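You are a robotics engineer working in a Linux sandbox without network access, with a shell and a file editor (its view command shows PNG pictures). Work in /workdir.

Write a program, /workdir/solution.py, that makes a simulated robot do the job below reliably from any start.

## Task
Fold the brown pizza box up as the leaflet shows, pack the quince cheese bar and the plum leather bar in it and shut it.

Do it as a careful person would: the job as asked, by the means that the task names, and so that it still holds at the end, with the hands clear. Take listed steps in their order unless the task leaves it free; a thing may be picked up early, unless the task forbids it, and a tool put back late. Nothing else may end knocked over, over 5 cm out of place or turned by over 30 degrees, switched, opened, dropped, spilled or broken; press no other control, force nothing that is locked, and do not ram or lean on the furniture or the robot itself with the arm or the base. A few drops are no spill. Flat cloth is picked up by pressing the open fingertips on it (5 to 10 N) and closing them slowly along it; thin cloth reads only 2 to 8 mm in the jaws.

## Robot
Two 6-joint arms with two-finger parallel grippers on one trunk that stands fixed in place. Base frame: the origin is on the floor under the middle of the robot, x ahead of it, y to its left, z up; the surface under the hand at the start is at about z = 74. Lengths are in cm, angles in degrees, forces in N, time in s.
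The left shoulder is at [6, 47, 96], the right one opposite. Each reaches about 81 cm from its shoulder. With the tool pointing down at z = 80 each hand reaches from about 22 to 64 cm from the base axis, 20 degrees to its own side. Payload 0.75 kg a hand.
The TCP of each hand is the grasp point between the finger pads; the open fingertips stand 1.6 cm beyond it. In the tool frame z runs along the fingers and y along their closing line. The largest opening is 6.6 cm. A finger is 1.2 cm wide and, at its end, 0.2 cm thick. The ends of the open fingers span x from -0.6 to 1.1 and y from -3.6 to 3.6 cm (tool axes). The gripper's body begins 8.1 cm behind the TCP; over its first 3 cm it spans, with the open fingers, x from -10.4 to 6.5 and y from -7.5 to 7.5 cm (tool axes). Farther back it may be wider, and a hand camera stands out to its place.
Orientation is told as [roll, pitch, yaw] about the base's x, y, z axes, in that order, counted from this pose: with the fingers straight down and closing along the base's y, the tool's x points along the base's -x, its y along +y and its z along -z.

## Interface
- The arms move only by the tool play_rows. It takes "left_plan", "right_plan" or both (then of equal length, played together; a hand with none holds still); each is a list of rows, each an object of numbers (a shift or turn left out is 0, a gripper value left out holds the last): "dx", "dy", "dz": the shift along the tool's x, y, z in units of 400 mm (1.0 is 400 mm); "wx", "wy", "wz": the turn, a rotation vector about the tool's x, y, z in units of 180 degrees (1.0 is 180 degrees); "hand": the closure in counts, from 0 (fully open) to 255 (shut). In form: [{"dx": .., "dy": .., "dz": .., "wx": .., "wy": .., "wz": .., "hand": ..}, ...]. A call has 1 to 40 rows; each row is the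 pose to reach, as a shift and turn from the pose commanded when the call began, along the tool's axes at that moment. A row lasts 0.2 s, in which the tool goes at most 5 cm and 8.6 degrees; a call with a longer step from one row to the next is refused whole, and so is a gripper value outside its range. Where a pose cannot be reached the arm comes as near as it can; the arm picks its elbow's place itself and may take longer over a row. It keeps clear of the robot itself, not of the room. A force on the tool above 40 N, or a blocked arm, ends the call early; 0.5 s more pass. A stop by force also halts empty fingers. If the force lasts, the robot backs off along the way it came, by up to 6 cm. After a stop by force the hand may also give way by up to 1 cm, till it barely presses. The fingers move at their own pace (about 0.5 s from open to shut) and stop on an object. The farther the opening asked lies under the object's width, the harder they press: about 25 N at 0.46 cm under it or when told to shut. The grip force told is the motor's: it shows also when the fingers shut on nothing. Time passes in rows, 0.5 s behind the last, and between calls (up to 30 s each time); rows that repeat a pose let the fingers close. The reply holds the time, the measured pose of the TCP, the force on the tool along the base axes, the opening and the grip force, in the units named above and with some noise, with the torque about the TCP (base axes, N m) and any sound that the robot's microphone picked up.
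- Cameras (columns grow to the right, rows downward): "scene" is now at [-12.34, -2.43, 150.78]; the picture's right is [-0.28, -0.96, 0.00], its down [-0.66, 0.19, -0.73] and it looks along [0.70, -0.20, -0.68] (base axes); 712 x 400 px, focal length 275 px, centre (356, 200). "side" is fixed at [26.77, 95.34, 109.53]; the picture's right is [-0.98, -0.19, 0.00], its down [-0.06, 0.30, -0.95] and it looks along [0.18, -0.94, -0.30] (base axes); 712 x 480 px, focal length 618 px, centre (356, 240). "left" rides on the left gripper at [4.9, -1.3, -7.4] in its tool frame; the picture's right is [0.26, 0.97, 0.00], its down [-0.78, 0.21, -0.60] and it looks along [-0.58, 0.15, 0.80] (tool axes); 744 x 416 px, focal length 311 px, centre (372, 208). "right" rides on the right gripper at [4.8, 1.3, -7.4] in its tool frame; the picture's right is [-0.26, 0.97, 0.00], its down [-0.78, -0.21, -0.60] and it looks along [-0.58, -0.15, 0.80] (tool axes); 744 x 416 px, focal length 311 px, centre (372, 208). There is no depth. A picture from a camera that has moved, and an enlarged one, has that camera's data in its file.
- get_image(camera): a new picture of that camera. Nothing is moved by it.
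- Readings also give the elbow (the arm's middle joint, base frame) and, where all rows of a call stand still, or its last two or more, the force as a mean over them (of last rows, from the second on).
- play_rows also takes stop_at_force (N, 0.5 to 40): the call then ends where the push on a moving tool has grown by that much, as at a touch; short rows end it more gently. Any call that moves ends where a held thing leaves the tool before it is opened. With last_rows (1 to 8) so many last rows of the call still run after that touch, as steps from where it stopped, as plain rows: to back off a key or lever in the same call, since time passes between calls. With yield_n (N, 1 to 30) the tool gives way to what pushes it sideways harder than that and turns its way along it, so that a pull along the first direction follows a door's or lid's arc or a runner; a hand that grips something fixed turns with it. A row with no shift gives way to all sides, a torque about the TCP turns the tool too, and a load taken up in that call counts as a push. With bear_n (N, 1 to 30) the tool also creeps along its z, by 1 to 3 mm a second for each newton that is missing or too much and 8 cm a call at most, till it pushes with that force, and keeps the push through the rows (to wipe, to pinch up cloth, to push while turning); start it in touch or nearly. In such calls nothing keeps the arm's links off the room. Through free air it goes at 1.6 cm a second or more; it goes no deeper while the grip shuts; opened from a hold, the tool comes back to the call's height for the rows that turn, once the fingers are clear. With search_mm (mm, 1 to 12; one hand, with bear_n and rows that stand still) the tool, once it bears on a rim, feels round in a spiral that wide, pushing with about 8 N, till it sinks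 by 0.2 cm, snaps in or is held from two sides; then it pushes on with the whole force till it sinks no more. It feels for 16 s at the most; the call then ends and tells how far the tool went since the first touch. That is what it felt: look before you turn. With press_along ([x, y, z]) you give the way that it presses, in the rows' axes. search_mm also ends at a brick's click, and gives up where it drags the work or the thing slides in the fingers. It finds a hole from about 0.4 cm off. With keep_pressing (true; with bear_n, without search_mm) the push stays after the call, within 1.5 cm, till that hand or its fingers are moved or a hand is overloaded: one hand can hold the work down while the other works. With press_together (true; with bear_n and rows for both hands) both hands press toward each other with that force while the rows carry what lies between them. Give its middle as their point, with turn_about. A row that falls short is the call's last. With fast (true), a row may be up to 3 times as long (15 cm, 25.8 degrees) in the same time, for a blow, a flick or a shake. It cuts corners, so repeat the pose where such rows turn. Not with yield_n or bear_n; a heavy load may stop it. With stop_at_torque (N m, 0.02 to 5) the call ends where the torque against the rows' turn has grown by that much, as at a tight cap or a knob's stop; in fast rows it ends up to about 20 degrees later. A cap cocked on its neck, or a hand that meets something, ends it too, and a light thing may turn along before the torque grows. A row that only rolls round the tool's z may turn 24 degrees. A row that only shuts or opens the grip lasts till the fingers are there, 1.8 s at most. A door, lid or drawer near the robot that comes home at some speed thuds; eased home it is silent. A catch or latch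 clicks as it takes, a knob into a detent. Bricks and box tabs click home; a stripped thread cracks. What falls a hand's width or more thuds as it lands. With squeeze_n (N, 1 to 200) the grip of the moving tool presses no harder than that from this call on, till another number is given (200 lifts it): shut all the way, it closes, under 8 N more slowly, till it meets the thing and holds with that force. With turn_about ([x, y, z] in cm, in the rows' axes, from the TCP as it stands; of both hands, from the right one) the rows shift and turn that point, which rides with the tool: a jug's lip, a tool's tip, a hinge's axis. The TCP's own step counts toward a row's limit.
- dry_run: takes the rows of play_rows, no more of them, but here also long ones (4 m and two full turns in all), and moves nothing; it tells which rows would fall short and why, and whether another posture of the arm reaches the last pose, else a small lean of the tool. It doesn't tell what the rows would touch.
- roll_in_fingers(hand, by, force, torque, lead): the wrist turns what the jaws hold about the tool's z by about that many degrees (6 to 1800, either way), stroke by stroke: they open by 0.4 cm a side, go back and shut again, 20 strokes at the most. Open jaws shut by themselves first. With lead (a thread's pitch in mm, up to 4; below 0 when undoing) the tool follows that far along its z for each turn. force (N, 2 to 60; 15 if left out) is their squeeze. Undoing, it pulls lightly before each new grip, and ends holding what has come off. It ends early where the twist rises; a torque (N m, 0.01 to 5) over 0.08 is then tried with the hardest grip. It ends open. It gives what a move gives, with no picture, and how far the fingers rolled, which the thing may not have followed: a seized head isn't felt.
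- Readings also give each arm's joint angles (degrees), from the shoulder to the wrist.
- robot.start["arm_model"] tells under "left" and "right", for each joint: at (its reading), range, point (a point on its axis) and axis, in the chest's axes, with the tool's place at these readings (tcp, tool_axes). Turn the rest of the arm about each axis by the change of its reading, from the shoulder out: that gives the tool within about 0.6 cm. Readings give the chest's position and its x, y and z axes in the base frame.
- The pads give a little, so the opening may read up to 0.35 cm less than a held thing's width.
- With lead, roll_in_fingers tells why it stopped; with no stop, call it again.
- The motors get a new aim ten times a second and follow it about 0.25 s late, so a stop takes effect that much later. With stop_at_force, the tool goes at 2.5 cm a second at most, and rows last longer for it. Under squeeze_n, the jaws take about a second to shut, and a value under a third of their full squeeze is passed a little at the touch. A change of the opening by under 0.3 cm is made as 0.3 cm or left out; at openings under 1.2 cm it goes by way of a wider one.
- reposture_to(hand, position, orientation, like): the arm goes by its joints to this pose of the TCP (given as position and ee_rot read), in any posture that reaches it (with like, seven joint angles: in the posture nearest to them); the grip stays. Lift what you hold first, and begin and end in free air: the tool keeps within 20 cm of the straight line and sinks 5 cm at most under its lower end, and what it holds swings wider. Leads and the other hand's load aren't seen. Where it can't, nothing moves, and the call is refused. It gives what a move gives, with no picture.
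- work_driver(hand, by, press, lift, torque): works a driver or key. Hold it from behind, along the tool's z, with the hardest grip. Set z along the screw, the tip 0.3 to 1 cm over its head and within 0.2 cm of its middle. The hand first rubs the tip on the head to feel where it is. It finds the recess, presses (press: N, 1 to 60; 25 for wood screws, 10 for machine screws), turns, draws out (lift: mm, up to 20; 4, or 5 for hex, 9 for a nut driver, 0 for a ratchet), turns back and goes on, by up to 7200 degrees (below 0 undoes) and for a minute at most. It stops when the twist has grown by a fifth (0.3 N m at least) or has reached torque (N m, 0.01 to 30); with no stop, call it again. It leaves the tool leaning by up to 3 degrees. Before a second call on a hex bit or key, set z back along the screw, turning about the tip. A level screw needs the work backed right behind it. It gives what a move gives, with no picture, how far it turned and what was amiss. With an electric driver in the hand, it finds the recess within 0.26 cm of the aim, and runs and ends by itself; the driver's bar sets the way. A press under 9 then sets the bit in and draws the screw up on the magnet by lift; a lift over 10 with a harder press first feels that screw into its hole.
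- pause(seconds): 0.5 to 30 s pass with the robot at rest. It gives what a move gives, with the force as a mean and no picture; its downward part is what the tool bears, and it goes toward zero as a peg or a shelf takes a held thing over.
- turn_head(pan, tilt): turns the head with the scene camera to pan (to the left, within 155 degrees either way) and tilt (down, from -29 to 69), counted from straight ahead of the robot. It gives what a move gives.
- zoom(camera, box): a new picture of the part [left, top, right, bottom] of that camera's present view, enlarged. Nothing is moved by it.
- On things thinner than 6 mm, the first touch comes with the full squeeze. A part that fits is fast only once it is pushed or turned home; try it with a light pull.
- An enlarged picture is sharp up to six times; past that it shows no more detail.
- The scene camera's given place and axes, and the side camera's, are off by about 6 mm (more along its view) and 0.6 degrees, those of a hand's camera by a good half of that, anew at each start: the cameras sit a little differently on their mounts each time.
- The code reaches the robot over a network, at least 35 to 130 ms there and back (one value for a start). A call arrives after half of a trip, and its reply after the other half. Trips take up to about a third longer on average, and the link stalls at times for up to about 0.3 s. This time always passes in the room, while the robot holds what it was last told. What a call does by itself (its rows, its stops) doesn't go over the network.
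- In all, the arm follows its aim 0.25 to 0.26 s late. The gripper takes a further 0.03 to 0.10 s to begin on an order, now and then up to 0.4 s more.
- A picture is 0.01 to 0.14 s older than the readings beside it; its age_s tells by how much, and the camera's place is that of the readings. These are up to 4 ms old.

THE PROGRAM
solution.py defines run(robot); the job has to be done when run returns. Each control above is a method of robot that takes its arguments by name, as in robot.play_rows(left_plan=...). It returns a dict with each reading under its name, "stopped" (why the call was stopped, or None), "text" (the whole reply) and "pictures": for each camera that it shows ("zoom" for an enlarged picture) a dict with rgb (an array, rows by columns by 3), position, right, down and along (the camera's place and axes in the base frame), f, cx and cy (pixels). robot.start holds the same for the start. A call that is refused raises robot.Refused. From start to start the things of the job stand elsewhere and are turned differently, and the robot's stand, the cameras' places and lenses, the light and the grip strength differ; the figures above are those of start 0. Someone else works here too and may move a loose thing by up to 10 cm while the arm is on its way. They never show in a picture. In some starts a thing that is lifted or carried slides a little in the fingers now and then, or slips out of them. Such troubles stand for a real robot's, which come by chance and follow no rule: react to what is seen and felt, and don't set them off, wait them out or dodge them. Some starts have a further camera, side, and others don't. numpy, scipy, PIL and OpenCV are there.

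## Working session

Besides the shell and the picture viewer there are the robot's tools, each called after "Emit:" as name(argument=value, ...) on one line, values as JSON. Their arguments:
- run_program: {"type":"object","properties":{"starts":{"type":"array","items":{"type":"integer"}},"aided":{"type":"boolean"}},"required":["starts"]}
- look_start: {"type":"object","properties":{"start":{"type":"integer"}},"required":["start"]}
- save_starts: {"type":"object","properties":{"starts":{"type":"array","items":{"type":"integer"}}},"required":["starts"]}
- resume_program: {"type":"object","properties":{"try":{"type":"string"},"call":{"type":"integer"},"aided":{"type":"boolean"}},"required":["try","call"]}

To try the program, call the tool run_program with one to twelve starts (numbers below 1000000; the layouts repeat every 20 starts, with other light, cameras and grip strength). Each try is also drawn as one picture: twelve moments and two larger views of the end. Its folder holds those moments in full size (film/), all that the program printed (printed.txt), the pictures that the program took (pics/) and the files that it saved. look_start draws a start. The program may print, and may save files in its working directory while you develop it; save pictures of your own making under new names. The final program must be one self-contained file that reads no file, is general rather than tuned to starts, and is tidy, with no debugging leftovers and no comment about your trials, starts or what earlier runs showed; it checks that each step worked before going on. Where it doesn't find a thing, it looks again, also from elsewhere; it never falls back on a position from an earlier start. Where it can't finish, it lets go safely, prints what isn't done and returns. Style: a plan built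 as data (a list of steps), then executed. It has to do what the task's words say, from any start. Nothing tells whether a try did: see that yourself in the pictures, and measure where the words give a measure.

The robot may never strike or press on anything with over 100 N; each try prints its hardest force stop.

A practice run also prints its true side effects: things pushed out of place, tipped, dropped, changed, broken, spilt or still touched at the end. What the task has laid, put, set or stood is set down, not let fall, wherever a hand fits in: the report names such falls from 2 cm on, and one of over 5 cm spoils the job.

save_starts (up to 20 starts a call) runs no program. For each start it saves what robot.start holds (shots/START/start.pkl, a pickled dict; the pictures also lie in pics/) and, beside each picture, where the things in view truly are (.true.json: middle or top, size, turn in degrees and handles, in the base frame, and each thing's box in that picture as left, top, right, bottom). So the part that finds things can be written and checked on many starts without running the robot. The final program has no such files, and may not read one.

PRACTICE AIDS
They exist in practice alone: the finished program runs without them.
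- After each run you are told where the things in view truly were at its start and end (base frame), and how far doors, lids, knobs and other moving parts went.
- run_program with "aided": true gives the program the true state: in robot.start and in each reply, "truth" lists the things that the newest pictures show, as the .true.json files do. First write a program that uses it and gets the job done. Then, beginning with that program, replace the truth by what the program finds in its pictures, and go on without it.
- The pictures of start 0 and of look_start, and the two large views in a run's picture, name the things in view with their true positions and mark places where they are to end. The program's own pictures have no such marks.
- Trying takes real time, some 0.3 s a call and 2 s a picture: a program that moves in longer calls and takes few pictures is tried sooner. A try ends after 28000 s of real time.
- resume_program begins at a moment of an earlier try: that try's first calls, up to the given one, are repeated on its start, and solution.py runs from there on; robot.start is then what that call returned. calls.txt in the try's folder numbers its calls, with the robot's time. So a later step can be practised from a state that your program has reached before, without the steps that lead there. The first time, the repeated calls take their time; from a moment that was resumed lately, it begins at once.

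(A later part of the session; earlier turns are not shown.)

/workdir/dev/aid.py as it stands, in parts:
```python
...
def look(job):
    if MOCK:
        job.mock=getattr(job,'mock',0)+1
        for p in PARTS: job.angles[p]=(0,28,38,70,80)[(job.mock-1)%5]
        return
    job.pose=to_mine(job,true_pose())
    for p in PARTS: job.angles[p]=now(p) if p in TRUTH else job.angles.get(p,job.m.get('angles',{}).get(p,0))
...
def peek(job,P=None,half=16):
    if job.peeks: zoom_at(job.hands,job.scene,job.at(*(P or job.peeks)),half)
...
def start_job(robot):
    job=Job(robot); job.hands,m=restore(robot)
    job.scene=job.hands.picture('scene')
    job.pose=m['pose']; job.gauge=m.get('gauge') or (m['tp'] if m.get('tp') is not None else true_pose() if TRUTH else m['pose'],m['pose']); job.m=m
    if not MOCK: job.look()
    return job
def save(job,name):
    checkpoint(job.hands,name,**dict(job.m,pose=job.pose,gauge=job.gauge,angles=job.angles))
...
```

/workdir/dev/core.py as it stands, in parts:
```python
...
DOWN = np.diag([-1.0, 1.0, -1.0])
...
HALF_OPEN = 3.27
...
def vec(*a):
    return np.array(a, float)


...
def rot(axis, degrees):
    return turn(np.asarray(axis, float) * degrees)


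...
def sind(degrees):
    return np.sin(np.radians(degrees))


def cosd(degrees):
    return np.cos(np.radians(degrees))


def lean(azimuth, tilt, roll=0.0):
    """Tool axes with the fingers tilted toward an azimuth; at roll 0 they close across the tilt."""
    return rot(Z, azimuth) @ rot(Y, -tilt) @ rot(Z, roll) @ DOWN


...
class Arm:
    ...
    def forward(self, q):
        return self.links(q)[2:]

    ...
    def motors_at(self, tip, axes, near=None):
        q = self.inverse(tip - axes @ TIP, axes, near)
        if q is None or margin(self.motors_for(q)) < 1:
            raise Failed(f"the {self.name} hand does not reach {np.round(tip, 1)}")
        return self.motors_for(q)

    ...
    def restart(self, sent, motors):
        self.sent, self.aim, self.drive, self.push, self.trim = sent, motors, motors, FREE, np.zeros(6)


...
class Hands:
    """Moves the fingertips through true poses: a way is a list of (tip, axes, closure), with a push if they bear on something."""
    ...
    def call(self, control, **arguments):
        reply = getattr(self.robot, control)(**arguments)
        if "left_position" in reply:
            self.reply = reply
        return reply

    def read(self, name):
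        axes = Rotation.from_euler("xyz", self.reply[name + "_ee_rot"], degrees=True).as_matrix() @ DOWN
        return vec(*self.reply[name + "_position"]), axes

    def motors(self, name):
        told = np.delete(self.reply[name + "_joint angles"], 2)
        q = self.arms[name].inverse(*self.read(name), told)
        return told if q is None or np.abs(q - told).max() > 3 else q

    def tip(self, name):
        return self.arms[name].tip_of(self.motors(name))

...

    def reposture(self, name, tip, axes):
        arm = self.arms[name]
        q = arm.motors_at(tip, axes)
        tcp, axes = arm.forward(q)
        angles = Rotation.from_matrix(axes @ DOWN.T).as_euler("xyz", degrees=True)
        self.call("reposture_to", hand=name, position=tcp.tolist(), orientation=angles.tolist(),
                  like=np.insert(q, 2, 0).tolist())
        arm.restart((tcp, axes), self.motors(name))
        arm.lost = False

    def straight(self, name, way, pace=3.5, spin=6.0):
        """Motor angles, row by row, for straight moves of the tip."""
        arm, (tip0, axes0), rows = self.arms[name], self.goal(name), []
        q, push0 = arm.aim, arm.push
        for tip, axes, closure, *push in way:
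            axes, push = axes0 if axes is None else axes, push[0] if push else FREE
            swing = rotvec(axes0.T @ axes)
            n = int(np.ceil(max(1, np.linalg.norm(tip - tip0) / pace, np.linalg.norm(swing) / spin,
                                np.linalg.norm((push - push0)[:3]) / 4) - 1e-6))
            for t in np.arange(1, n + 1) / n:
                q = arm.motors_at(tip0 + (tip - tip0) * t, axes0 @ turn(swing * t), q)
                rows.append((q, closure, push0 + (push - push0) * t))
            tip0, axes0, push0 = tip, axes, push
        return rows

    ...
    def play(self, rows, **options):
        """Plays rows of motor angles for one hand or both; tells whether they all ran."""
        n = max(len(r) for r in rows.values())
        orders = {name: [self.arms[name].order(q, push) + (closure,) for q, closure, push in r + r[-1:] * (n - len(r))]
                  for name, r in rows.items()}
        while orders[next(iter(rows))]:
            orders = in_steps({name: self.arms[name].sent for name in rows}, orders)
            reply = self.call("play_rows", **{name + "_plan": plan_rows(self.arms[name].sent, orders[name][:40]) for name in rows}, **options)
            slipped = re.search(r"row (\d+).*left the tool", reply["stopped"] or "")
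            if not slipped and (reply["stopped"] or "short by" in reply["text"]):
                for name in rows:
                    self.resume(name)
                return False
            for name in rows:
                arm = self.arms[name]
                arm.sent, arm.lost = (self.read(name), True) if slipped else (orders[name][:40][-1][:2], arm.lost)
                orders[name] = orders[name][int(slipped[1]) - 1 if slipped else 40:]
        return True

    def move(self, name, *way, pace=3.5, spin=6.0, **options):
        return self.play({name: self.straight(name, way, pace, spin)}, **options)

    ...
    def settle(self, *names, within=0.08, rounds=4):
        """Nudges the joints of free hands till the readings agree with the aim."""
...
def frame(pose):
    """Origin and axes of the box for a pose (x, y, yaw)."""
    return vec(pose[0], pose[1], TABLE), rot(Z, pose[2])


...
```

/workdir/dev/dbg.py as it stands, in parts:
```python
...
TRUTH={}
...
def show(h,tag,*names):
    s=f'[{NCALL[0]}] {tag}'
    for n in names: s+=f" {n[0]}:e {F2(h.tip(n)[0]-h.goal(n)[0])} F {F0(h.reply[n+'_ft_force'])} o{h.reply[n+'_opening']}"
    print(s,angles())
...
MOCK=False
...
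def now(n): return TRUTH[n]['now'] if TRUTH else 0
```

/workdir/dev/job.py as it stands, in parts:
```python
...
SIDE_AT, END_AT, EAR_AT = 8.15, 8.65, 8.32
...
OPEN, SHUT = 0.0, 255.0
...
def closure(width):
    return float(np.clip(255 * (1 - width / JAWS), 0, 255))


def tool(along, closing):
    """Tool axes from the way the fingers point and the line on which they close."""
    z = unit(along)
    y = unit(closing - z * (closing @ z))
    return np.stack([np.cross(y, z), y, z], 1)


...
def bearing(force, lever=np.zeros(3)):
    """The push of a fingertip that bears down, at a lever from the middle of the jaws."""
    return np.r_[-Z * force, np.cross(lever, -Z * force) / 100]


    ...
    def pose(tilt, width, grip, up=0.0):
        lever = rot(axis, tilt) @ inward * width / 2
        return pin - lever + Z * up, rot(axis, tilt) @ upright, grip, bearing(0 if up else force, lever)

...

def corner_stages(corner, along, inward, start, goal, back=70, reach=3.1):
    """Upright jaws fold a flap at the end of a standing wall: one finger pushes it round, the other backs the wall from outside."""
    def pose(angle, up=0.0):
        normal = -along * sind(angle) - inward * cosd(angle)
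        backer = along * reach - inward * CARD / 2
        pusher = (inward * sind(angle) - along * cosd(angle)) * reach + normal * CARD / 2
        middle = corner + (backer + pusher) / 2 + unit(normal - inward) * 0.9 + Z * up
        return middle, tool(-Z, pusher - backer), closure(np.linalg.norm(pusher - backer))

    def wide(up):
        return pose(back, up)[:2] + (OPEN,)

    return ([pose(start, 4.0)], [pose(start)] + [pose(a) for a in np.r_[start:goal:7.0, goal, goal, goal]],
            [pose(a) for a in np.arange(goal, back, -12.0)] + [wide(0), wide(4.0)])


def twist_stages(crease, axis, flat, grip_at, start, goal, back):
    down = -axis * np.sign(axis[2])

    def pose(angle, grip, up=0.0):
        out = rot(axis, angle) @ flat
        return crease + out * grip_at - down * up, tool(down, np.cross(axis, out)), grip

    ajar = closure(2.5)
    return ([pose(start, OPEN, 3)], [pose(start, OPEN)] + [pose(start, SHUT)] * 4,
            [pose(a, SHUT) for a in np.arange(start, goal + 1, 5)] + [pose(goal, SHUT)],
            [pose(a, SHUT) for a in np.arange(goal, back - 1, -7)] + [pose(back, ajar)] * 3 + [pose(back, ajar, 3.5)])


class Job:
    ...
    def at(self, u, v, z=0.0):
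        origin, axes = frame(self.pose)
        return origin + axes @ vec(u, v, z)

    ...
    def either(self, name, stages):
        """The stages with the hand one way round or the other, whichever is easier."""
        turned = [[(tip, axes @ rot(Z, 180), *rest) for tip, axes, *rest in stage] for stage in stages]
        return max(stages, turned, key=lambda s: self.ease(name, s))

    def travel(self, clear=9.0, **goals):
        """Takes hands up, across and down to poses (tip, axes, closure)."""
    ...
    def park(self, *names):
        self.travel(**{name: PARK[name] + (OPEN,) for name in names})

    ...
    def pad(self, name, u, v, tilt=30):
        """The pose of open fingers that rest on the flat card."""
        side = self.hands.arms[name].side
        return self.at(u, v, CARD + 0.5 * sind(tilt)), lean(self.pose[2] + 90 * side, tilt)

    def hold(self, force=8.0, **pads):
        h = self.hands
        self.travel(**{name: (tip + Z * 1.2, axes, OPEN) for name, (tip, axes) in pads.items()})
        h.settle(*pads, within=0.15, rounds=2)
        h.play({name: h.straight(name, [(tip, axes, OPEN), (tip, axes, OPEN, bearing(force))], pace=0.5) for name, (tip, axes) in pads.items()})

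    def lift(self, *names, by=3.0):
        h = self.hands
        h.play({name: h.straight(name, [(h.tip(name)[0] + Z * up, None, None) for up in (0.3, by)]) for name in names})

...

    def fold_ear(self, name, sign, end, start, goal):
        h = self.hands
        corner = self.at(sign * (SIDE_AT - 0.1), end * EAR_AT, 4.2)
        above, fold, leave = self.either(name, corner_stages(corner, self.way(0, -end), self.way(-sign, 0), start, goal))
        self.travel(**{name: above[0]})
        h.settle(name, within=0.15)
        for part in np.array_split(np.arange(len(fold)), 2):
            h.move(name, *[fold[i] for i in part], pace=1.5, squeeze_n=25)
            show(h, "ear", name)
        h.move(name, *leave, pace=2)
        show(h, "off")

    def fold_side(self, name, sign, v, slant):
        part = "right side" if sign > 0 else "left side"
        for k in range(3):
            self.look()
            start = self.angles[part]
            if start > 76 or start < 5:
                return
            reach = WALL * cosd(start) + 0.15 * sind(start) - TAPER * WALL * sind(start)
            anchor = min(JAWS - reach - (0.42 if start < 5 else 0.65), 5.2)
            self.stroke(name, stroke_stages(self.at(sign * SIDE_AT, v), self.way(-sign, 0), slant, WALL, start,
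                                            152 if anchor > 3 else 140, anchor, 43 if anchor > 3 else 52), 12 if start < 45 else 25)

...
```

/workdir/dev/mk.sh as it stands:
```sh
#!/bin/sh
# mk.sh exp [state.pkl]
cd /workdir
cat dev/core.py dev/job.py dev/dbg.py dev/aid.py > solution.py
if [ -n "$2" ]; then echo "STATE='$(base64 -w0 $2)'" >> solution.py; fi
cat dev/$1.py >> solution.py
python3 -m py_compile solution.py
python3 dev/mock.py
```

```bash
cd /workdir; python3 - <<'E'
s=open('dev/core.py').read()
old=s[s.index("    def reposture(self, name, tip, axes):"):s.index("    def straight(self")]
new='''    def command(self, name, tcp, axes, like):
        """Commands a pose outright, whatever a stop has made of the last command."""
        angles = Rotation.from_matrix(axes @ DOWN.T).as_euler("xyz", degrees=True)
        self.call("reposture_to", hand=name, position=tcp.tolist(), orientation=angles.tolist(),
                  like=np.insert(like, 2, 0).tolist())
        self.arms[name].sent, self.arms[name].lost = (tcp, axes), False

    def reposture(self, name, tip, axes):
        arm = self.arms[name]
        q = arm.motors_at(tip, axes)
        self.command(name, *arm.forward(q), q)
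        arm.restart(arm.sent, self.motors(name))

'''
s=s.replace(old,new)
old=s[s.index("                arm = self.arms[name]\n                arm.sent, arm.lost = (self.read"):s.index("        return True\n\n    def move")]
new='''                done = int(slipped[1]) if slipped else 40
                self.arms[name].sent = orders[name][:done][-1][:2]
                if slipped:
                    self.command(name, *self.arms[name].sent, self.motors(name))
                orders[name] = orders[name][done:]
'''
s=s.replace(old,new)
open('dev/core.py','w').write(s)
E
cat > dev/y1.py <<'E'
def grip_pose(job,pose,pitch=0,up=0,grip=SHUT,force=0):
    o,A=frame(pose); R=rot(A[:,0],pitch); piv=o+A@vec(0,-END_AT,0)
    return piv+R@A@vec(0,0.33,2.0)+Z*up, R@tool(-Z,A[:,1]*job.flip), grip, bearing(force)
def run(robot):
    job=start_job(robot); h=job.hands; job.peeks=(0,14,6); r,l='right','left'
    h.reposture(l,*h.tip(l))
    t,a=h.goal(l); h.move(l,(t-a[:,2]*1,a,None),(t-a[:,2]*1+job.way(0,16,1),a,None)); job.park(l)
    job.look(); job.flip=np.sign(h.goal(r)[1][:,1]@job.way(0,1))
    t,a=h.tip(r); h.reposture(r,t,a)
    h.move(r,grip_pose(job,job.pose,grip=closure(3))); h.settle(r)
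    h.move(r,*[grip_pose(job,job.pose)]*4,squeeze_n=200); show(h,'pinch',r)
    goal=vec(38,-10,0); start=job.pose
    h.move(r,*[grip_pose(job,start+(goal-start)*t,22*min(1,2*t),1.0*min(1,4*t)) for t in np.arange(0.1,1.01,0.1)],grip_pose(job,goal,22,0),spin=4)
    show(h,'tilted',r); print({k:TRUTH[k]['centre'] for k in('lid','lid flap') if k in TRUTH})
    job.pose=goal
    def jaw(slope,reach,tilt,off=0,grip=OPEN):
        A=rot(job.way(1,0),-tilt)@tool(-Z,job.way(0,1))
        return job.at(0,END_AT+reach*cosd(slope),reach*sind(slope)+0.15)-A[:,1]*HALF_OPEN,A,grip
    way=[jaw(1.2,31,55),jaw(1.5,22,55)]+[jaw(a,np.interp(a,(0,40,65,85,95),(22,21,17,13,11)),np.interp(a,(0,40,95),(55,55,60))) for a in range(5,101,5)]
    way,=job.either(l,[way])
    job.travel(left=way[0]); h.move(l,way[1]); show(h,'under',l); job.peek()
    h.move(r,grip_pose(job,goal,0,0),grip_pose(job,goal,0,0,force=8),spin=4); show(h,'down',r)
    save(job,'under')
    for k in range(2,len(way),3):
        h.move(l,*way[k:k+3],pace=2); show(h,f'a{5*(k+1)}',l)
        if not MOCK and now('lid')>50: break
    job.peek()
    h.move(l,*way[k:7:-1],(way[8][0]+job.way(0,12,0),)+way[8][1:],pace=2); show(h,'back',l,r); job.peek()
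E
sh dev/mk.sh y1 runs/048_start0/state_front.pkl
```

```text
MOCK: hands 0.3 apart in play 1
mock ok
```

```bash
cd /workdir; python3 - <<'E'
s=open('dev/y1.py').read()
old=s[s.index("    def jaw("):s.index("    job.travel(left=way[0])")]
new='''    def jaw(slope,reach,tilt,off=0):
        A=lean(job.pose[2]-90,tilt)
        return job.at(0,END_AT+reach*cosd(slope),reach*sind(slope)+0.15),A,SHUT
    way=[jaw(1.4,31,55),jaw(1.9,21,55)]+[jaw(a,np.interp(a,(0,40,65,85,95),(21,20,15,10,8)),55) for a in range(5,101,5)]
'''
s=s.replace(old,new)
s=s.replace("show(h,'back',l,r); job.peek()","""show(h,'back',l,r); job.peek(); save(job,'up')
    job.look(); slope=job.angles['back wall']+0.75*job.angles['lid']
    down=[jaw(a,21,35) for a in np.r_[slope+18:10:-6,12]]
    job.travel(clear=30,left=down[0]); h.move(l,*down[:5],pace=2); show(h,'half',l); h.move(l,*down[5:],pace=2); show(h,'laid',l,r)
    h.move(l,*down[::-1][:5],pace=2); show(h,'hover',l); job.peek(); save(job,'hover')""")
open('dev/y1.py','w').write(s)
E
sh dev/mk.sh y1 runs/048_start0/state_front.pkl
```

```text
MOCK: hands 0.3 apart in play 1
mock ok
```

Emit:
resume_program(try="048_start0", call=330, aided=true)

```text
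start 0: the program ran to its end; ended at 643 s after 31 calls; force stops 0; side effects: sweets box front is still touched; sweets box inner is still touched; picture: runs/049_start0/film.png
truly, at the start (base frame, cm): brown pizza box middle [42.2, 10.4, 74.1], turned -10.0 degrees; quince cheese bar middle [37.3, -24.0, 74.8], turned -64.0 degrees; brown pizza box inside top [42.2, 10.5, 74.3], turned -10.0 degrees; plum leather bar middle [63.2, -18.3, 74.8], turned -99.0 degrees; brown pizza box left front ear middle [29.3, 1.3, 74.1], turned to -0.0 degrees (shut 90.0, open 0.0); brown pizza box left side middle [31.3, 12.3, 74.1], turned to -0.0 degrees (shut 90.0, open 0.0); brown pizza box inner wall middle [39.0, -7.4, 74.1], turned to -0.0 degrees (shut 90.0, open 0.0); brown pizza box front wall middle [40.1, -1.0, 74.1], turned to -0.0 degrees (shut 90.0, open 0.0); brown pizza box wall top middle [39.5, -4.2, 74.1], turned to -0.0 degrees (shut 90.0, open 0.0); brown pizza box left back ear middle [33.3, 23.4, 74.1], turned to 0.0 degrees (shut 90.0, open 0.0); brown pizza box back wall middle [44.2, 21.8, 74.1], turned to -0.0 degrees (shut 90.0, open 0.0); brown pizza box right front ear middle [51.0, -2.7, 74.1], turned to -0.0 degrees (shut 90.0, open 0.0); brown pizza box right side middle [53.1, 8.4, 74.1], turned to -0.0 degrees (shut 90.0, open 0.0); brown pizza box left lid wing middle [36.5, 34.8, 74.1], turned to 0.0 degrees (shut 90.0, open 0.0); brown pizza box right back ear middle [55.0, 19.5, 74.1], turned to 0.0 degrees (shut 90.0, open 0.0)
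truly, at the end (base frame, cm): brown pizza box middle [37.8, -10.4, 74.2], turned -1.0 degrees; quince cheese bar middle [50.8, -29.0, 74.8], turned -91.0 degrees; brown pizza box inside top [37.8, -10.2, 74.3], turned -1.0 degrees; plum leather bar middle [63.2, -18.3, 74.8], turned -99.0 degrees; brown pizza box inner wall middle [37.6, -18.5, 77.2], turned to 96.2 degrees (shut 90.0, open 0.0); brown pizza box front wall middle [37.6, -19.1, 77.1], turned to 89.6 degrees (shut 90.0, open 0.0); brown pizza box wall top middle [37.6, -18.8, 80.0], turned to 84.2 degrees (shut 90.0, open 0.0); brown pizza box right front ear middle [42.8, -18.9, 77.1], turned to 89.6 degrees (shut 90.0, open 0.0); brown pizza box left front ear middle [32.3, -18.6, 77.1], turned to 89.6 degrees (shut 90.0, open 0.0); brown pizza box lid flap middle [38.5, 22.2, 78.9], turned to 1.3 degrees (shut 90.0, open 0.0); brown pizza box right side middle [46.0, -10.6, 77.1], turned to 89.0 degrees (shut 90.0, open 0.0); brown pizza box lid middle [38.3, 11.9, 76.2], turned to 15.5 degrees (shut 90.0, open 0.0); brown pizza box left side middle [29.6, -10.2, 77.1], turned to 89.0 degrees (shut 90.0, open 0.0); brown pizza box left lid wing middle [28.3, 12.5, 76.3], turned to 0.7 degrees (shut 90.0, open 0.0); brown pizza box right lid wing middle [48.3, 12.1, 76.3], turned to 0.1 degrees (shut 90.0, open 0.0); brown pizza box right back ear middle [43.3, -1.6, 77.2], turned to 76.9 degrees (shut 90.0, open 0.0)
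truly, parts that move: brown pizza box left front ear turns from 90 (shut) to 0 (open) degrees: -0 at the start, -0 to 90 on the way, 89.6 at the end; brown pizza box left side turns from 90 (shut) to 0 (open) degrees: -0 at the start, -0 to 89 on the way, 89 at the end; brown pizza box inner wall turns from 90 (shut) to 0 (open) degrees: -0 at the start, -0 to 120.1 on the way, 96.2 at the end; brown pizza box front wall turns from 90 (shut) to 0 (open) degrees: -0 at the start, -0 to 90.4 on the way, 89.6 at the end; brown pizza box wall top turns from 90 (shut) to 0 (open) degrees: -0 at the start, -0 to 84.7 on the way, 84.2 at the end; brown pizza box left back ear turns from 90 (shut) to 0 (open) degrees: 0 at the start, 0 to 77 on the way, 76.9 at the end; brown pizza box back wall turns from 90 (shut) to 0 (open) degrees: -0 at the start, -2.4 to 14.4 on the way, -1.6 at the end; brown pizza box right front ear turns from 90 (shut) to 0 (open) degrees: -0 at the start, -0 to 90 on the way, 89.6 at the end
[342] pinch r:e -0.02,-0.14,-0.10 F 3,4,4 o0.85 | FW=90 IW=96 LBE=77 LFE=90 LS=89 RBE=77 RFE=90 RS=89 WT=85 @38.0,0.1,74.2 1 t0
[343] tilted r:e -0.09,0.12,0.04 F 2,1,5 o0.85 | FW=90 IW=96 LBE=77 LFE=90 LS=89 RBE=77 RFE=90 RS=89 WT=84 @37.7,-11.1,77.4 -1 t22
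{'lid': [37.6, 22.9, 74.1], 'lid flap': [38.2, 20.2, 88.3]}
[346] under l:e -0.17,0.10,0.00 F -6,3,6 o0.0 | FW=90 IW=96 LBE=77 LFE=90 LS=89 RBE=77 RFE=90 RS=89 WT=84 @37.6,-11.2,77.3 -1 t21
[348] down r:e -0.02,0.08,-0.01 F 3,2,15 o0.85 | FW=90 IW=96 LBE=77 LFE=90 LS=89 L=8 RBE=77 RFE=90 RS=89 WT=84 @37.8,-10.4,74.3 -1 t1
== checkpoint under at call 348 t=625.8
[349] a15 l:e 0.13,0.06,-0.10 F 7,-2,-10 o0.0 | FW=90 IW=96 LBE=77 LFE=90 LS=89 L=12 RBE=77 RFE=90 RS=89 WT=84 @37.8,-10.4,74.4 -1 t1
[350] a30 l:e -0.12,0.24,-0.10 F 1,2,-9 o0.0 | FW=90 IW=96 LBE=77 LFE=90 LS=89 L=25 LF=3 RBE=77 RFE=90 RS=89 WT=84 @37.8,-10.4,74.4 -1 t2
[351] a45 l:e -0.05,0.18,-0.21 F -5,4,-0 o0.0 | BW=14 FW=90 IW=96 LBE=77 LFE=90 LS=89 L=41 RBE=77 RFE=90 RS=89 WT=84 @37.8,-10.4,74.4 -1 t2
[352] a60 l:e -0.04,0.18,0.02 F -8,7,3 o0.0 | BW=14 FW=90 IW=96 LBE=77 LFE=90 LS=89 L=64 RBE=77 RFE=90 RS=89 WT=84 @37.8,-10.4,74.4 -1 t2
[354] back l:e 0.07,0.08,-0.03 F 10,-2,-9 o0.0 r:e -0.02,0.06,-0.02 F 2,1,14 o0.85 | FW=90 IW=96 LBE=77 LFE=90 LS=89 L=21 RBE=77 RFE=90 RS=89 WT=84 @37.8,-10.4,74.2 -1 t1
== checkpoint up at call 355 t=633.4
[359] half l:e -0.06,0.06,-0.03 F -3,1,2 o0.0 | FW=90 IW=96 LBE=77 LFE=90 LS=89 L=15 RBE=77 RFE=90 RS=89 WT=84 @37.8,-10.4,74.2 -1 t0
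[359] laid l:e -0.06,0.06,-0.03 F -3,1,2 o0.0 r:e -0.03,0.07,-0.03 F 1,0,14 o0.85 | FW=90 IW=96 LBE=77 LFE=90 LS=89 L=15 RBE=77 RFE=90 RS=89 WT=84 @37.8,-10.4,74.2 -1 t0
[360] hover l:e 0.06,0.10,-0.06 F 1,-1,-8 o0.0 | FW=90 IW=96 LBE=77 LFE=90 LS=89 L=16 RBE=77 RFE=90 RS=89 WT=84 @37.8,-10.4,74.2 -1 t0
== checkpoint hover at call 361 t=643.3
```

```bash
cd /workdir
python3 - <<'E'
s=open('dev/job.py').read()
old=s[s.index("def corner_stages"):s.index("def twist_stages")]
new='''def clamp_stages(corner, along, inward, reach=3.9):
    """Upright jaws lay a folded ear flat against its side: one finger pushes it round, the other backs the side from outside."""
    def pose(angle, up=0.0, grip=None):
        inner, outer = reach * sind(angle) + 0.45 - 0.3 * sind(angle), -np.interp(angle, (95, 135), (0.65, 0.05))
        middle = corner + inward * (inner + outer) / 2 - along * (reach * cosd(angle) + 1.1 * sind(angle)) + Z * up
        return middle, tool(-Z, inward), closure(inner - outer) if grip is None else grip

    def start(up):
        return (pose(90, up)[0] - along * 3.0,) + pose(90)[1:]

    return ([start(3.0)], [start(0)] + [pose(a) for a in range(90, 180, 8)] + [pose(180, 0, SHUT)] * 3,
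            [pose(a) for a in range(170, 89, -10)] + [pose(85), pose(85, 3.0)])


'''
s=s.replace(old,new)
old=s[s.index("    def fold_ear("):s.index("    def fold_side(")]
new='''    def clamp(self, name, sign, end):
        h = self.hands
        above, fold, leave = self.either(name, clamp_stages(self.at(sign * SIDE_AT, end * EAR_AT, 4.0), self.way(0, -end), self.way(-sign, 0)))
        self.travel(**{name: above[0]})
        h.settle(name, within=0.15, rounds=2)
        h.move(name, *fold[:8], pace=1.2, squeeze_n=15)
        show(h, "half", name)
        h.move(name, *fold[8:], pace=1.2)
        show(h, "flat", name)
        h.move(name, *leave, pace=2)
        show(h, "off")

'''
s=s.replace(old,new)
open('dev/job.py','w').write(s)
E
cat > dev/y1.py <<'E'
def run(robot):
    job=start_job(robot); h=job.hands; r,l='right','left'
    for name,holder,v,end in((r,l,18,-1),(l,r,-16,1)):
        job.park(name); job.look(); job.hold(12,**{holder:job.pad(holder,0,v)})
        for sign in(-1,1):
            job.look(); job.clamp(name,sign,end)
        job.lift(holder); job.park(holder)
    job.park(l); save(job,'ears')
E
sh dev/mk.sh y1 runs/045_start0/state_ears.pkl
```

```text
mock ok
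```

Emit:
resume_program(try="045_start0", call=266, aided=true)

```text
start 0: the program crashed; ended at 533 s after 21 calls; force stops 1, the hardest at 40 N; side effects: sweets box lid is still touched; sweets box right side is still touched; sweets box right front ear is still touched; picture: runs/050_start0/film.png
truly, at the start (base frame, cm): brown pizza box middle [42.2, 10.4, 74.1], turned -10.0 degrees; quince cheese bar middle [37.3, -24.0, 74.8], turned -64.0 degrees; brown pizza box inside top [42.2, 10.5, 74.3], turned -10.0 degrees; plum leather bar middle [63.2, -18.3, 74.8], turned -99.0 degrees; brown pizza box left front ear middle [29.3, 1.3, 74.1], turned to -0.0 degrees (shut 90.0, open 0.0); brown pizza box left side middle [31.3, 12.3, 74.1], turned to -0.0 degrees (shut 90.0, open 0.0); brown pizza box inner wall middle [39.0, -7.4, 74.1], turned to -0.0 degrees (shut 90.0, open 0.0); brown pizza box front wall middle [40.1, -1.0, 74.1], turned to -0.0 degrees (shut 90.0, open 0.0); brown pizza box wall top middle [39.5, -4.2, 74.1], turned to -0.0 degrees (shut 90.0, open 0.0); brown pizza box left back ear middle [33.3, 23.4, 74.1], turned to 0.0 degrees (shut 90.0, open 0.0); brown pizza box back wall middle [44.2, 21.8, 74.1], turned to -0.0 degrees (shut 90.0, open 0.0); brown pizza box right front ear middle [51.0, -2.7, 74.1], turned to -0.0 degrees (shut 90.0, open 0.0); brown pizza box right side middle [53.1, 8.4, 74.1], turned to -0.0 degrees (shut 90.0, open 0.0); brown pizza box left lid wing middle [36.5, 34.8, 74.1], turned to 0.0 degrees (shut 90.0, open 0.0); brown pizza box right back ear middle [55.0, 19.5, 74.1], turned to 0.0 degrees (shut 90.0, open 0.0)
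truly, at the end (base frame, cm): brown pizza box middle [40.1, 3.5, 74.2], turned 3.0 degrees; quince cheese bar middle [50.8, -29.0, 74.8], turned -91.0 degrees; brown pizza box inside top [40.1, 3.7, 74.4], turned 3.0 degrees; plum leather bar middle [63.2, -18.3, 74.8], turned -99.0 degrees; brown pizza box right front ear middle [45.8, -3.8, 77.1], turned to 102.8 degrees (shut 90.0, open 0.0); brown pizza box back wall middle [39.5, 15.1, 74.1], turned to 0.6 degrees (shut 90.0, open 0.0); brown pizza box lid middle [38.8, 26.1, 74.1], turned to -0.0 degrees (shut 90.0, open 0.0); brown pizza box front wall middle [40.8, -8.0, 74.3], turned to -0.0 degrees (shut 90.0, open 0.0); brown pizza box left back ear middle [34.1, 12.2, 77.3], turned to 77.1 degrees (shut 90.0, open 0.0); brown pizza box right side middle [48.2, 4.0, 77.1], turned to 91.9 degrees (shut 90.0, open 0.0); brown pizza box right back ear middle [44.8, 12.8, 76.9], turned to 77.1 degrees (shut 90.0, open 0.0); brown pizza box wall top middle [41.0, -11.2, 74.4], turned to 0.0 degrees (shut 90.0, open 0.0); brown pizza box left lid wing middle [28.8, 25.9, 74.2], turned to 0.6 degrees (shut 90.0, open 0.0); brown pizza box left front ear middle [35.1, -5.7, 77.5], turned to 77.6 degrees (shut 90.0, open 0.0); brown pizza box right lid wing middle [48.7, 27.1, 74.2], turned to 0.1 degrees (shut 90.0, open 0.0); brown pizza box inner wall middle [41.2, -14.4, 74.4], turned to 0.2 degrees (shut 90.0, open 0.0)
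truly, parts that move: brown pizza box left front ear turns from 90 (shut) to 0 (open) degrees: -0 at the start, -14.9 to 149.2 on the way, 77.6 at the end; brown pizza box left side turns from 90 (shut) to 0 (open) degrees: -0 at the start, -0 to 92 on the way, 85.1 at the end; brown pizza box inner wall turns from 90 (shut) to 0 (open) degrees: -0 at the start, -0 to 1.2 on the way, 0.2 at the end; brown pizza box front wall turns from 90 (shut) to 0 (open) degrees: -0 at the start, -2.3 to 0.8 on the way, -0 at the end; brown pizza box wall top turns from 90 (shut) to 0 (open) degrees: -0 at the start, -0.2 to 0.6 on the way, 0 at the end; brown pizza box left back ear turns from 90 (shut) to 0 (open) degrees: 0 at the start, -24.1 to 149.1 on the way, 77.1 at the end; brown pizza box back wall turns from 90 (shut) to 0 (open) degrees: -0 at the start, -2.2 to 0.6 on the way, 0.6 at the end; brown pizza box right front ear turns from 90 (shut) to 0 (open) degrees: -0 at the start, -17 to 150 on the way, 102.8 at the end
[278] half r:e 1.02,-2.13,-0.22 F -13,-29,12 o3.09 | LBE=77 LFE=103 LS=92 RBE=77 RFE=78 RS=87 @38.8,0.9,74.2 1 t0
  [279] TEXT stopped in row 4 (right hand): the force on the tool passed its limit at 40 N (the readings are from
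[279] flat r:e 0.00,0.00,0.00 F 4,4,0 o1.83 | LBE=77 LFE=110 LS=90 RBE=77 RFE=78 RS=87 @39.4,1.5,74.2 2 t0
[280] off | LBE=77 LFE=78 LS=85 RBE=77 RFE=78 RS=87 @39.1,2.8,74.2 -1 t0
[287] half r:e 1.47,-1.50,0.12 F -16,-22,2 o2.99 | LBE=77 LFE=78 LS=85 RBE=77 RFE=103 RS=92 @40.1,3.5,74.2 3 t1
Traceback (most recent call last):
  File "solution.py", line 1065, in run
    job.look(); job.clamp(name,sign,end)
                ~~~~~~~~~^^^^^^^^^^^^^^^
  File "solution.py", line 875, in clamp
    h.move(name, *fold[8:], pace=1.2)
    ~~~~~~^^^^^^^^^^^^^^^^^^^^^^^^^^^
  File "solution.py", line 285, in move
    return self.play({name: self.straight(name, way, pace, spin)}, **options)
                            ~~~~~~~~~~~~~^^^^^^^^^^^^^^^^^^^^^^^
  File "solution.py", line 244, in straight
    q = arm.motors_at(tip0 + (tip - tip0) * t, axes0 @ turn(swing * t), q)
  File "solution.py", line 136, in motors_at
    raise Failed(f"the {self.name} hand does not reach {np.round(tip, 1)}")
<run_path>.Failed: the right hand does not reach [46.  -2.5 78. ]
```

```bash
cd /workdir; ls runs/050_start0/film | tail -5; python3 -c "
from PIL import Image
im=Image.open('runs/050_start0/film.png'); print(im.size)
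w,h=im.size; im.crop((0,int(h*0.55),w,h)).save('/tmp/m.png')"
```

```text
07_483s.png
08_499s.png
09_526s.png
10_526s.png
11_533s.png
(1280, 1000)
```

View /tmp/m.png

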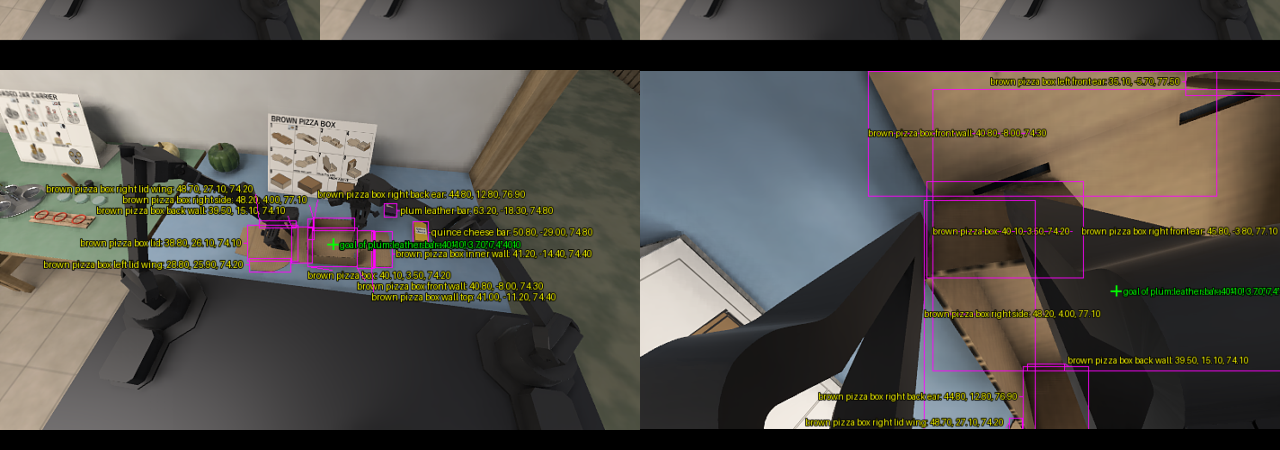

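```bash
cd /workdir; python3 - <<'E'
s=open('dev/job.py').read()
old=s[s.index("def clamp_stages"):s.index("def twist_stages")]
new='''def clamp_stages(corner, along, inward):
    """Jaws lay a folded ear flat against its side: one fingertip pushes it round, the other backs the side from outside."""
    axes = tool(along * 0.4 - Z, inward)

    def pose(far, inner, outer, up=0.0):
        return corner + along * far + inward * (inner - outer) / 2 + Z * up, axes, closure(inner + outer)

    shut = [pose(2.9, 3.0, 0.6), pose(3.0, 2.4, 0.4), pose(3.1, 1.6, 0.3), pose(3.2, 0.9, 0.2), pose(3.2, 0.45, 0.15)]
    return ([pose(-3.0, 3.2, 1.2, 3.0)], [pose(-3.0, 3.2, 1.2), pose(2.7, 3.2, 1.2), pose(2.7, 3.2, 1.2)],
            shut + [shut[-1][:2] + (SHUT,)] * 4, shut[::-1] + [pose(2.7, 3.2, 1.2), pose(-1.5, 3.2, 1.2), pose(-1.5, 3.2, 1.2, 3.0)])


'''
s=s.replace(old,new)
s=s.replace("above, fold, leave = self.either(name, clamp_stages(self.at(sign * SIDE_AT, end * EAR_AT, 4.0)","above, push, shut, leave = self.either(name, clamp_stages(self.at(sign * SIDE_AT, end * EAR_AT, 3.8)")
s=s.replace("h.move(name, *fold[:8], pace=1.2, squeeze_n=15)","h.move(name, *push, pace=1.0, squeeze_n=15)").replace("h.move(name, *fold[8:], pace=1.2)","h.move(name, *shut)")
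open('dev/job.py','w').write(s)
E
sh dev/mk.sh y1 runs/045_start0/state_ears.pkl
```

```text
mock ok
```

Emit:
resume_program(try="045_start0", call=266, aided=true)

```text
start 0: the program ran to its end; ended at 607 s after 54 calls; force stops 0; side effects: none; picture: runs/051_start0/film.png
truly, at the start (base frame, cm): brown pizza box middle [42.2, 10.4, 74.1], turned -10.0 degrees; quince cheese bar middle [37.3, -24.0, 74.8], turned -64.0 degrees; brown pizza box inside top [42.2, 10.5, 74.3], turned -10.0 degrees; plum leather bar middle [63.2, -18.3, 74.8], turned -99.0 degrees; brown pizza box left front ear middle [29.3, 1.3, 74.1], turned to -0.0 degrees (shut 90.0, open 0.0); brown pizza box left side middle [31.3, 12.3, 74.1], turned to -0.0 degrees (shut 90.0, open 0.0); brown pizza box inner wall middle [39.0, -7.4, 74.1], turned to -0.0 degrees (shut 90.0, open 0.0); brown pizza box front wall middle [40.1, -1.0, 74.1], turned to -0.0 degrees (shut 90.0, open 0.0); brown pizza box wall top middle [39.5, -4.2, 74.1], turned to -0.0 degrees (shut 90.0, open 0.0); brown pizza box left back ear middle [33.3, 23.4, 74.1], turned to 0.0 degrees (shut 90.0, open 0.0); brown pizza box back wall middle [44.2, 21.8, 74.1], turned to -0.0 degrees (shut 90.0, open 0.0); brown pizza box right front ear middle [51.0, -2.7, 74.1], turned to -0.0 degrees (shut 90.0, open 0.0); brown pizza box right side middle [53.1, 8.4, 74.1], turned to -0.0 degrees (shut 90.0, open 0.0); brown pizza box left lid wing middle [36.5, 34.8, 74.1], turned to 0.0 degrees (shut 90.0, open 0.0); brown pizza box right back ear middle [55.0, 19.5, 74.1], turned to 0.0 degrees (shut 90.0, open 0.0)
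truly, at the end (base frame, cm): brown pizza box middle [38.2, 0.3, 74.2], turned 0.0 degrees; quince cheese bar middle [50.8, -29.0, 74.8], turned -91.0 degrees; brown pizza box inside top [38.2, 0.5, 74.3], turned 0.0 degrees; plum leather bar middle [63.2, -18.3, 74.8], turned -99.0 degrees; brown pizza box lid flap middle [38.0, 33.5, 74.2], turned to 0.4 degrees (shut 90.0, open 0.0); brown pizza box left lid wing middle [28.1, 23.2, 74.2], turned to 0.6 degrees (shut 90.0, open 0.0); brown pizza box lid middle [38.1, 22.9, 74.1], turned to 0.0 degrees (shut 90.0, open 0.0); brown pizza box right lid wing middle [48.0, 23.3, 74.2], turned to 0.1 degrees (shut 90.0, open 0.0); brown pizza box inner wall middle [38.3, -17.7, 74.2], turned to 0.3 degrees (shut 90.0, open 0.0); brown pizza box wall top middle [38.3, -14.5, 74.2], turned to -0.3 degrees (shut 90.0, open 0.0); brown pizza box left back ear middle [32.4, 8.4, 77.5], turned to 93.1 degrees (shut 90.0, open 0.0); brown pizza box back wall middle [38.1, 11.9, 74.1], turned to 0.0 degrees (shut 90.0, open 0.0); brown pizza box left front ear middle [32.5, -7.9, 77.5], turned to 93.0 degrees (shut 90.0, open 0.0); brown pizza box front wall middle [38.3, -11.3, 74.2], turned to 0.0 degrees (shut 90.0, open 0.0); brown pizza box right back ear middle [43.8, 8.5, 77.4], turned to 93.3 degrees (shut 90.0, open 0.0); brown pizza box right front ear middle [43.8, -7.9, 77.4], turned to 92.6 degrees (shut 90.0, open 0.0)
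truly, parts that move: brown pizza box left front ear turns from 90 (shut) to 0 (open) degrees: -0 at the start, -0 to 172 on the way, 93 at the end; brown pizza box left side turns from 90 (shut) to 0 (open) degrees: -0 at the start, -0 to 88 on the way, 79.5 at the end; brown pizza box inner wall turns from 90 (shut) to 0 (open) degrees: -0 at the start, -0 to 0.4 on the way, 0.3 at the end; brown pizza box front wall turns from 90 (shut) to 0 (open) degrees: -0 at the start, -0.4 to -0 on the way, 0 at the end; brown pizza box wall top turns from 90 (shut) to 0 (open) degrees: -0 at the start, -0.3 to 0.1 on the way, -0.3 at the end; brown pizza box left back ear turns from 90 (shut) to 0 (open) degrees: 0 at the start, 0 to 172 on the way, 93.1 at the end; brown pizza box back wall turns from 90 (shut) to 0 (open) degrees: -0 at the start, -0.1 to -0 on the way, 0 at the end; brown pizza box right front ear turns from 90 (shut) to 0 (open) degrees: -0 at the start, -0 to 172 on the way, 92.6 at the end
[279] half r:e 0.04,-0.33,-0.24 F -7,-9,3 o4.47 | LBE=77 LFE=131 LS=84 RBE=77 RFE=78 RS=87 @38.2,0.2,74.2 0 t0
[280] flat r:e -0.01,-0.14,-0.12 F 5,6,-2 o0.69 | LBE=77 LFE=172 LS=88 RBE=77 RFE=78 RS=87 @38.2,0.2,74.2 0 t0
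[281] off | LBE=77 LFE=93 LS=80 RBE=77 RFE=78 RS=87 @38.2,0.2,74.2 0 t0
[287] half r:e 0.16,-0.18,0.05 F -12,-12,3 o4.41 | LBE=77 LFE=93 LS=80 RBE=77 RFE=132 RS=85 @38.2,0.2,74.2 0 t0
[288] flat r:e 0.19,-0.13,0.04 F 0,-1,5 o0.68 | LBE=77 LFE=93 LS=80 RBE=77 RFE=172 RS=88 @38.2,0.2,74.2 0 t0
[289] off | LBE=77 LFE=93 LS=80 RBE=77 RFE=93 RS=82 @38.2,0.2,74.2 0 t0
[305] half l:e -0.25,0.32,-0.19 F -6,9,3 o4.49 | LBE=133 LFE=93 LS=80 RBE=77 RFE=93 RS=82 @38.2,0.3,74.2 0 t0
[306] flat l:e -0.05,0.16,-0.14 F 4,-6,-2 o0.72 | LBE=172 LFE=93 LS=87 RBE=77 RFE=93 RS=82 @38.2,0.3,74.2 0 t0
[307] off | LBE=93 LFE=93 LS=80 RBE=77 RFE=93 RS=82 @38.2,0.3,74.2 0 t0
[311] half l:e 0.04,0.24,0.04 F -10,10,3 o4.45 | LBE=93 LFE=93 LS=80 RBE=130 RFE=93 RS=82 @38.2,0.3,74.2 0 t0
[312] flat l:e 0.08,0.16,0.11 F 1,-0,5 o0.68 | LBE=93 LFE=93 LS=80 RBE=172 RFE=93 RS=89 @38.2,0.3,74.1 0 t0
[313] off | LBE=93 LFE=93 LS=80 RBE=93 RFE=93 RS=83 @38.2,0.3,74.2 0 t0
== checkpoint ears at call 320 t=606.5
```

```bash
cd /workdir; python3 - <<'E'
s=open('dev/job.py').read()
s=s.replace("shut[::-1] + [pose(2.7, 3.2, 1.2), pose(-1.5, 3.2, 1.2), pose(-1.5, 3.2, 1.2, 3.0)])",
 "[pose(3.0, inner, 0.1) for inner in (0.9, 1.6, 2.4, 3.2, 3.2)] + [pose(0.0, 3.2, 0.1), pose(-1.5, 3.2, 0.1), pose(-1.5, 3.2, 0.1, 3.0)])")
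s=s.replace('''        h.move(name, *shut)
        show(h, "flat", name)
        h.move(name, *leave, pace=2)''','''        h.move(name, *shut)
        h.move(name, *leave[:5], pace=1.2)
        show(h, "ajar", name)
        h.move(name, *leave[5:], pace=1.2)''')
open('dev/job.py','w').write(s)
E
cat > dev/y1.py <<'E'
def run(robot):
    job=start_job(robot); h=job.hands; r,l='right','left'
    for name,holder,v,end in((l,r,-16,1),(r,l,18,-1)):
        job.park(name); job.look(); job.hold(12,**{holder:job.pad(holder,0,v)})
        for sign in(-1,1):
            job.look(); job.clamp(name,sign,end)
        job.lift(holder); job.park(holder)
    job.park(r); save(job,'ears')
E
sh dev/mk.sh y1 runs/045_start0/state_ears.pkl
```

```text
mock ok
```

Emit:
resume_program(try="045_start0", call=266, aided=true)

```text
start 0: the program ran to its end; ended at 605 s after 56 calls; force stops 0; side effects: none; picture: runs/052_start0/film.png
truly, at the start (base frame, cm): brown pizza box middle [42.2, 10.4, 74.1], turned -10.0 degrees; quince cheese bar middle [37.3, -24.0, 74.8], turned -64.0 degrees; brown pizza box inside top [42.2, 10.5, 74.3], turned -10.0 degrees; plum leather bar middle [63.2, -18.3, 74.8], turned -99.0 degrees; brown pizza box left front ear middle [29.3, 1.3, 74.1], turned to -0.0 degrees (shut 90.0, open 0.0); brown pizza box left side middle [31.3, 12.3, 74.1], turned to -0.0 degrees (shut 90.0, open 0.0); brown pizza box inner wall middle [39.0, -7.4, 74.1], turned to -0.0 degrees (shut 90.0, open 0.0); brown pizza box front wall middle [40.1, -1.0, 74.1], turned to -0.0 degrees (shut 90.0, open 0.0); brown pizza box wall top middle [39.5, -4.2, 74.1], turned to -0.0 degrees (shut 90.0, open 0.0); brown pizza box left back ear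 middle [33.3, 23.4, 74.1], turned to 0.0 degrees (shut 90.0, open 0.0); brown pizza box back wall middle [44.2, 21.8, 74.1], turned to -0.0 degrees (shut 90.0, open 0.0); brown pizza box right front ear middle [51.0, -2.7, 74.1], turned to -0.0 degrees (shut 90.0, open 0.0); brown pizza box right side middle [53.1, 8.4, 74.1], turned to -0.0 degrees (shut 90.0, open 0.0); brown pizza box left lid wing middle [36.5, 34.8, 74.1], turned to 0.0 degrees (shut 90.0, open 0.0); brown pizza box right back ear middle [55.0, 19.5, 74.1], turned to 0.0 degrees (shut 90.0, open 0.0)
truly, at the end (base frame, cm): brown pizza box middle [37.8, 0.3, 74.2], turned 0.0 degrees; quince cheese bar middle [50.8, -29.0, 74.8], turned -91.0 degrees; brown pizza box inside top [37.8, 0.5, 74.3], turned 0.0 degrees; plum leather bar middle [63.2, -18.3, 74.8], turned -99.0 degrees; brown pizza box lid flap middle [38.0, 33.5, 74.2], turned to 0.4 degrees (shut 90.0, open 0.0); brown pizza box left lid wing middle [27.9, 23.4, 74.2], turned to 0.6 degrees (shut 90.0, open 0.0); brown pizza box lid middle [37.9, 23.0, 74.1], turned to 0.2 degrees (shut 90.0, open 0.0); brown pizza box inner wall middle [37.7, -17.7, 74.2], turned to 0.4 degrees (shut 90.0, open 0.0); brown pizza box right lid wing middle [47.9, 23.3, 74.2], turned to 0.1 degrees (shut 90.0, open 0.0); brown pizza box wall top middle [37.7, -14.5, 74.2], turned to -0.3 degrees (shut 90.0, open 0.0); brown pizza box back wall middle [37.8, 11.9, 74.2], turned to -0.2 degrees (shut 90.0, open 0.0); brown pizza box left back ear middle [32.4, 8.5, 77.3], turned to 93.0 degrees (shut 90.0, open 0.0); brown pizza box front wall middle [37.7, -11.2, 74.2], turned to 0.1 degrees (shut 90.0, open 0.0); brown pizza box left front ear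 middle [32.3, -7.8, 77.3], turned to 92.9 degrees (shut 90.0, open 0.0); brown pizza box right back ear middle [43.2, 8.5, 77.2], turned to 93.0 degrees (shut 90.0, open 0.0); brown pizza box right front ear middle [43.1, -7.9, 77.2], turned to 92.6 degrees (shut 90.0, open 0.0)
truly, parts that move: brown pizza box left front ear turns from 90 (shut) to 0 (open) degrees: -0 at the start, -0 to 172 on the way, 92.9 at the end; brown pizza box left side turns from 90 (shut) to 0 (open) degrees: -0 at the start, -0 to 90.3 on the way, 85.5 at the end; brown pizza box inner wall turns from 90 (shut) to 0 (open) degrees: -0 at the start, -0 to 0.5 on the way, 0.4 at the end; brown pizza box front wall turns from 90 (shut) to 0 (open) degrees: -0 at the start, -0.4 to 0.1 on the way, 0.1 at the end; brown pizza box wall top turns from 90 (shut) to 0 (open) degrees: -0 at the start, -0.4 to 0.1 on the way, -0.3 at the end; brown pizza box left back ear turns from 90 (shut) to 0 (open) degrees: 0 at the start, 0 to 172 on the way, 93 at the end; brown pizza box back wall turns from 90 (shut) to 0 (open) degrees: -0 at the start, -0.3 to 0.1 on the way, -0.2 at the end; brown pizza box right front ear turns from 90 (shut) to 0 (open) degrees: -0 at the start, -0 to 172 on the way, 92.6 at the end
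[278] half l:e -0.02,0.19,-0.10 F -6,10,3 o4.49 | LBE=134 LFE=78 LS=84 RBE=77 RFE=78 RS=87 @38.2,0.3,74.2 0 t0
[280] ajar l:e -0.23,0.10,-0.16 F -6,7,4 o3.42 | LBE=140 LFE=78 LS=86 RBE=77 RFE=78 RS=87 @38.2,0.3,74.2 0 t0
[281] off | LBE=93 LFE=78 LS=86 RBE=77 RFE=78 RS=87 @38.2,0.3,74.2 0 t0
[286] half l:e 0.13,0.28,-0.20 F -11,11,3 o4.43 | LBE=93 LFE=78 LS=86 RBE=132 RFE=78 RS=85 @38.2,0.3,74.2 0 t0
[288] ajar l:e 0.25,0.26,-0.27 F 14,-12,-0 o3.37 | LBE=93 LFE=78 LS=86 RBE=137 RFE=78 RS=88 @38.2,0.3,74.2 0 t0
[289] off | LBE=93 LFE=78 LS=86 RBE=93 RFE=78 RS=87 @38.1,0.3,74.2 1 t0
[304] half r:e -0.03,-0.21,0.03 F -6,-10,4 o4.47 | LBE=93 LFE=132 LS=84 RBE=93 RFE=78 RS=87 @38.1,0.3,74.2 0 t0
[306] ajar r:e -0.14,-0.09,-0.04 F -7,-8,2 o3.31 | LBE=93 LFE=139 LS=88 RBE=93 RFE=78 RS=87 @38.1,0.3,74.2 0 t0
[307] off | LBE=93 LFE=93 LS=86 RBE=93 RFE=78 RS=87 @38.1,0.3,74.2 0 t0
[312] half r:e -0.18,0.06,-0.02 F -11,-12,3 o4.41 | LBE=93 LFE=93 LS=86 RBE=93 RFE=132 RS=86 @38.1,0.3,74.2 0 t0
[314] ajar r:e 0.08,-0.06,0.08 F 13,11,-6 o3.19 | LBE=93 LFE=93 LS=86 RBE=93 RFE=140 RS=92 @38.1,0.3,74.2 0 t0
[315] off | LBE=93 LFE=93 LS=86 RBE=93 RFE=93 RS=87 @37.8,0.3,74.2 0 t0
== checkpoint ears at call 322 t=604.7
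```

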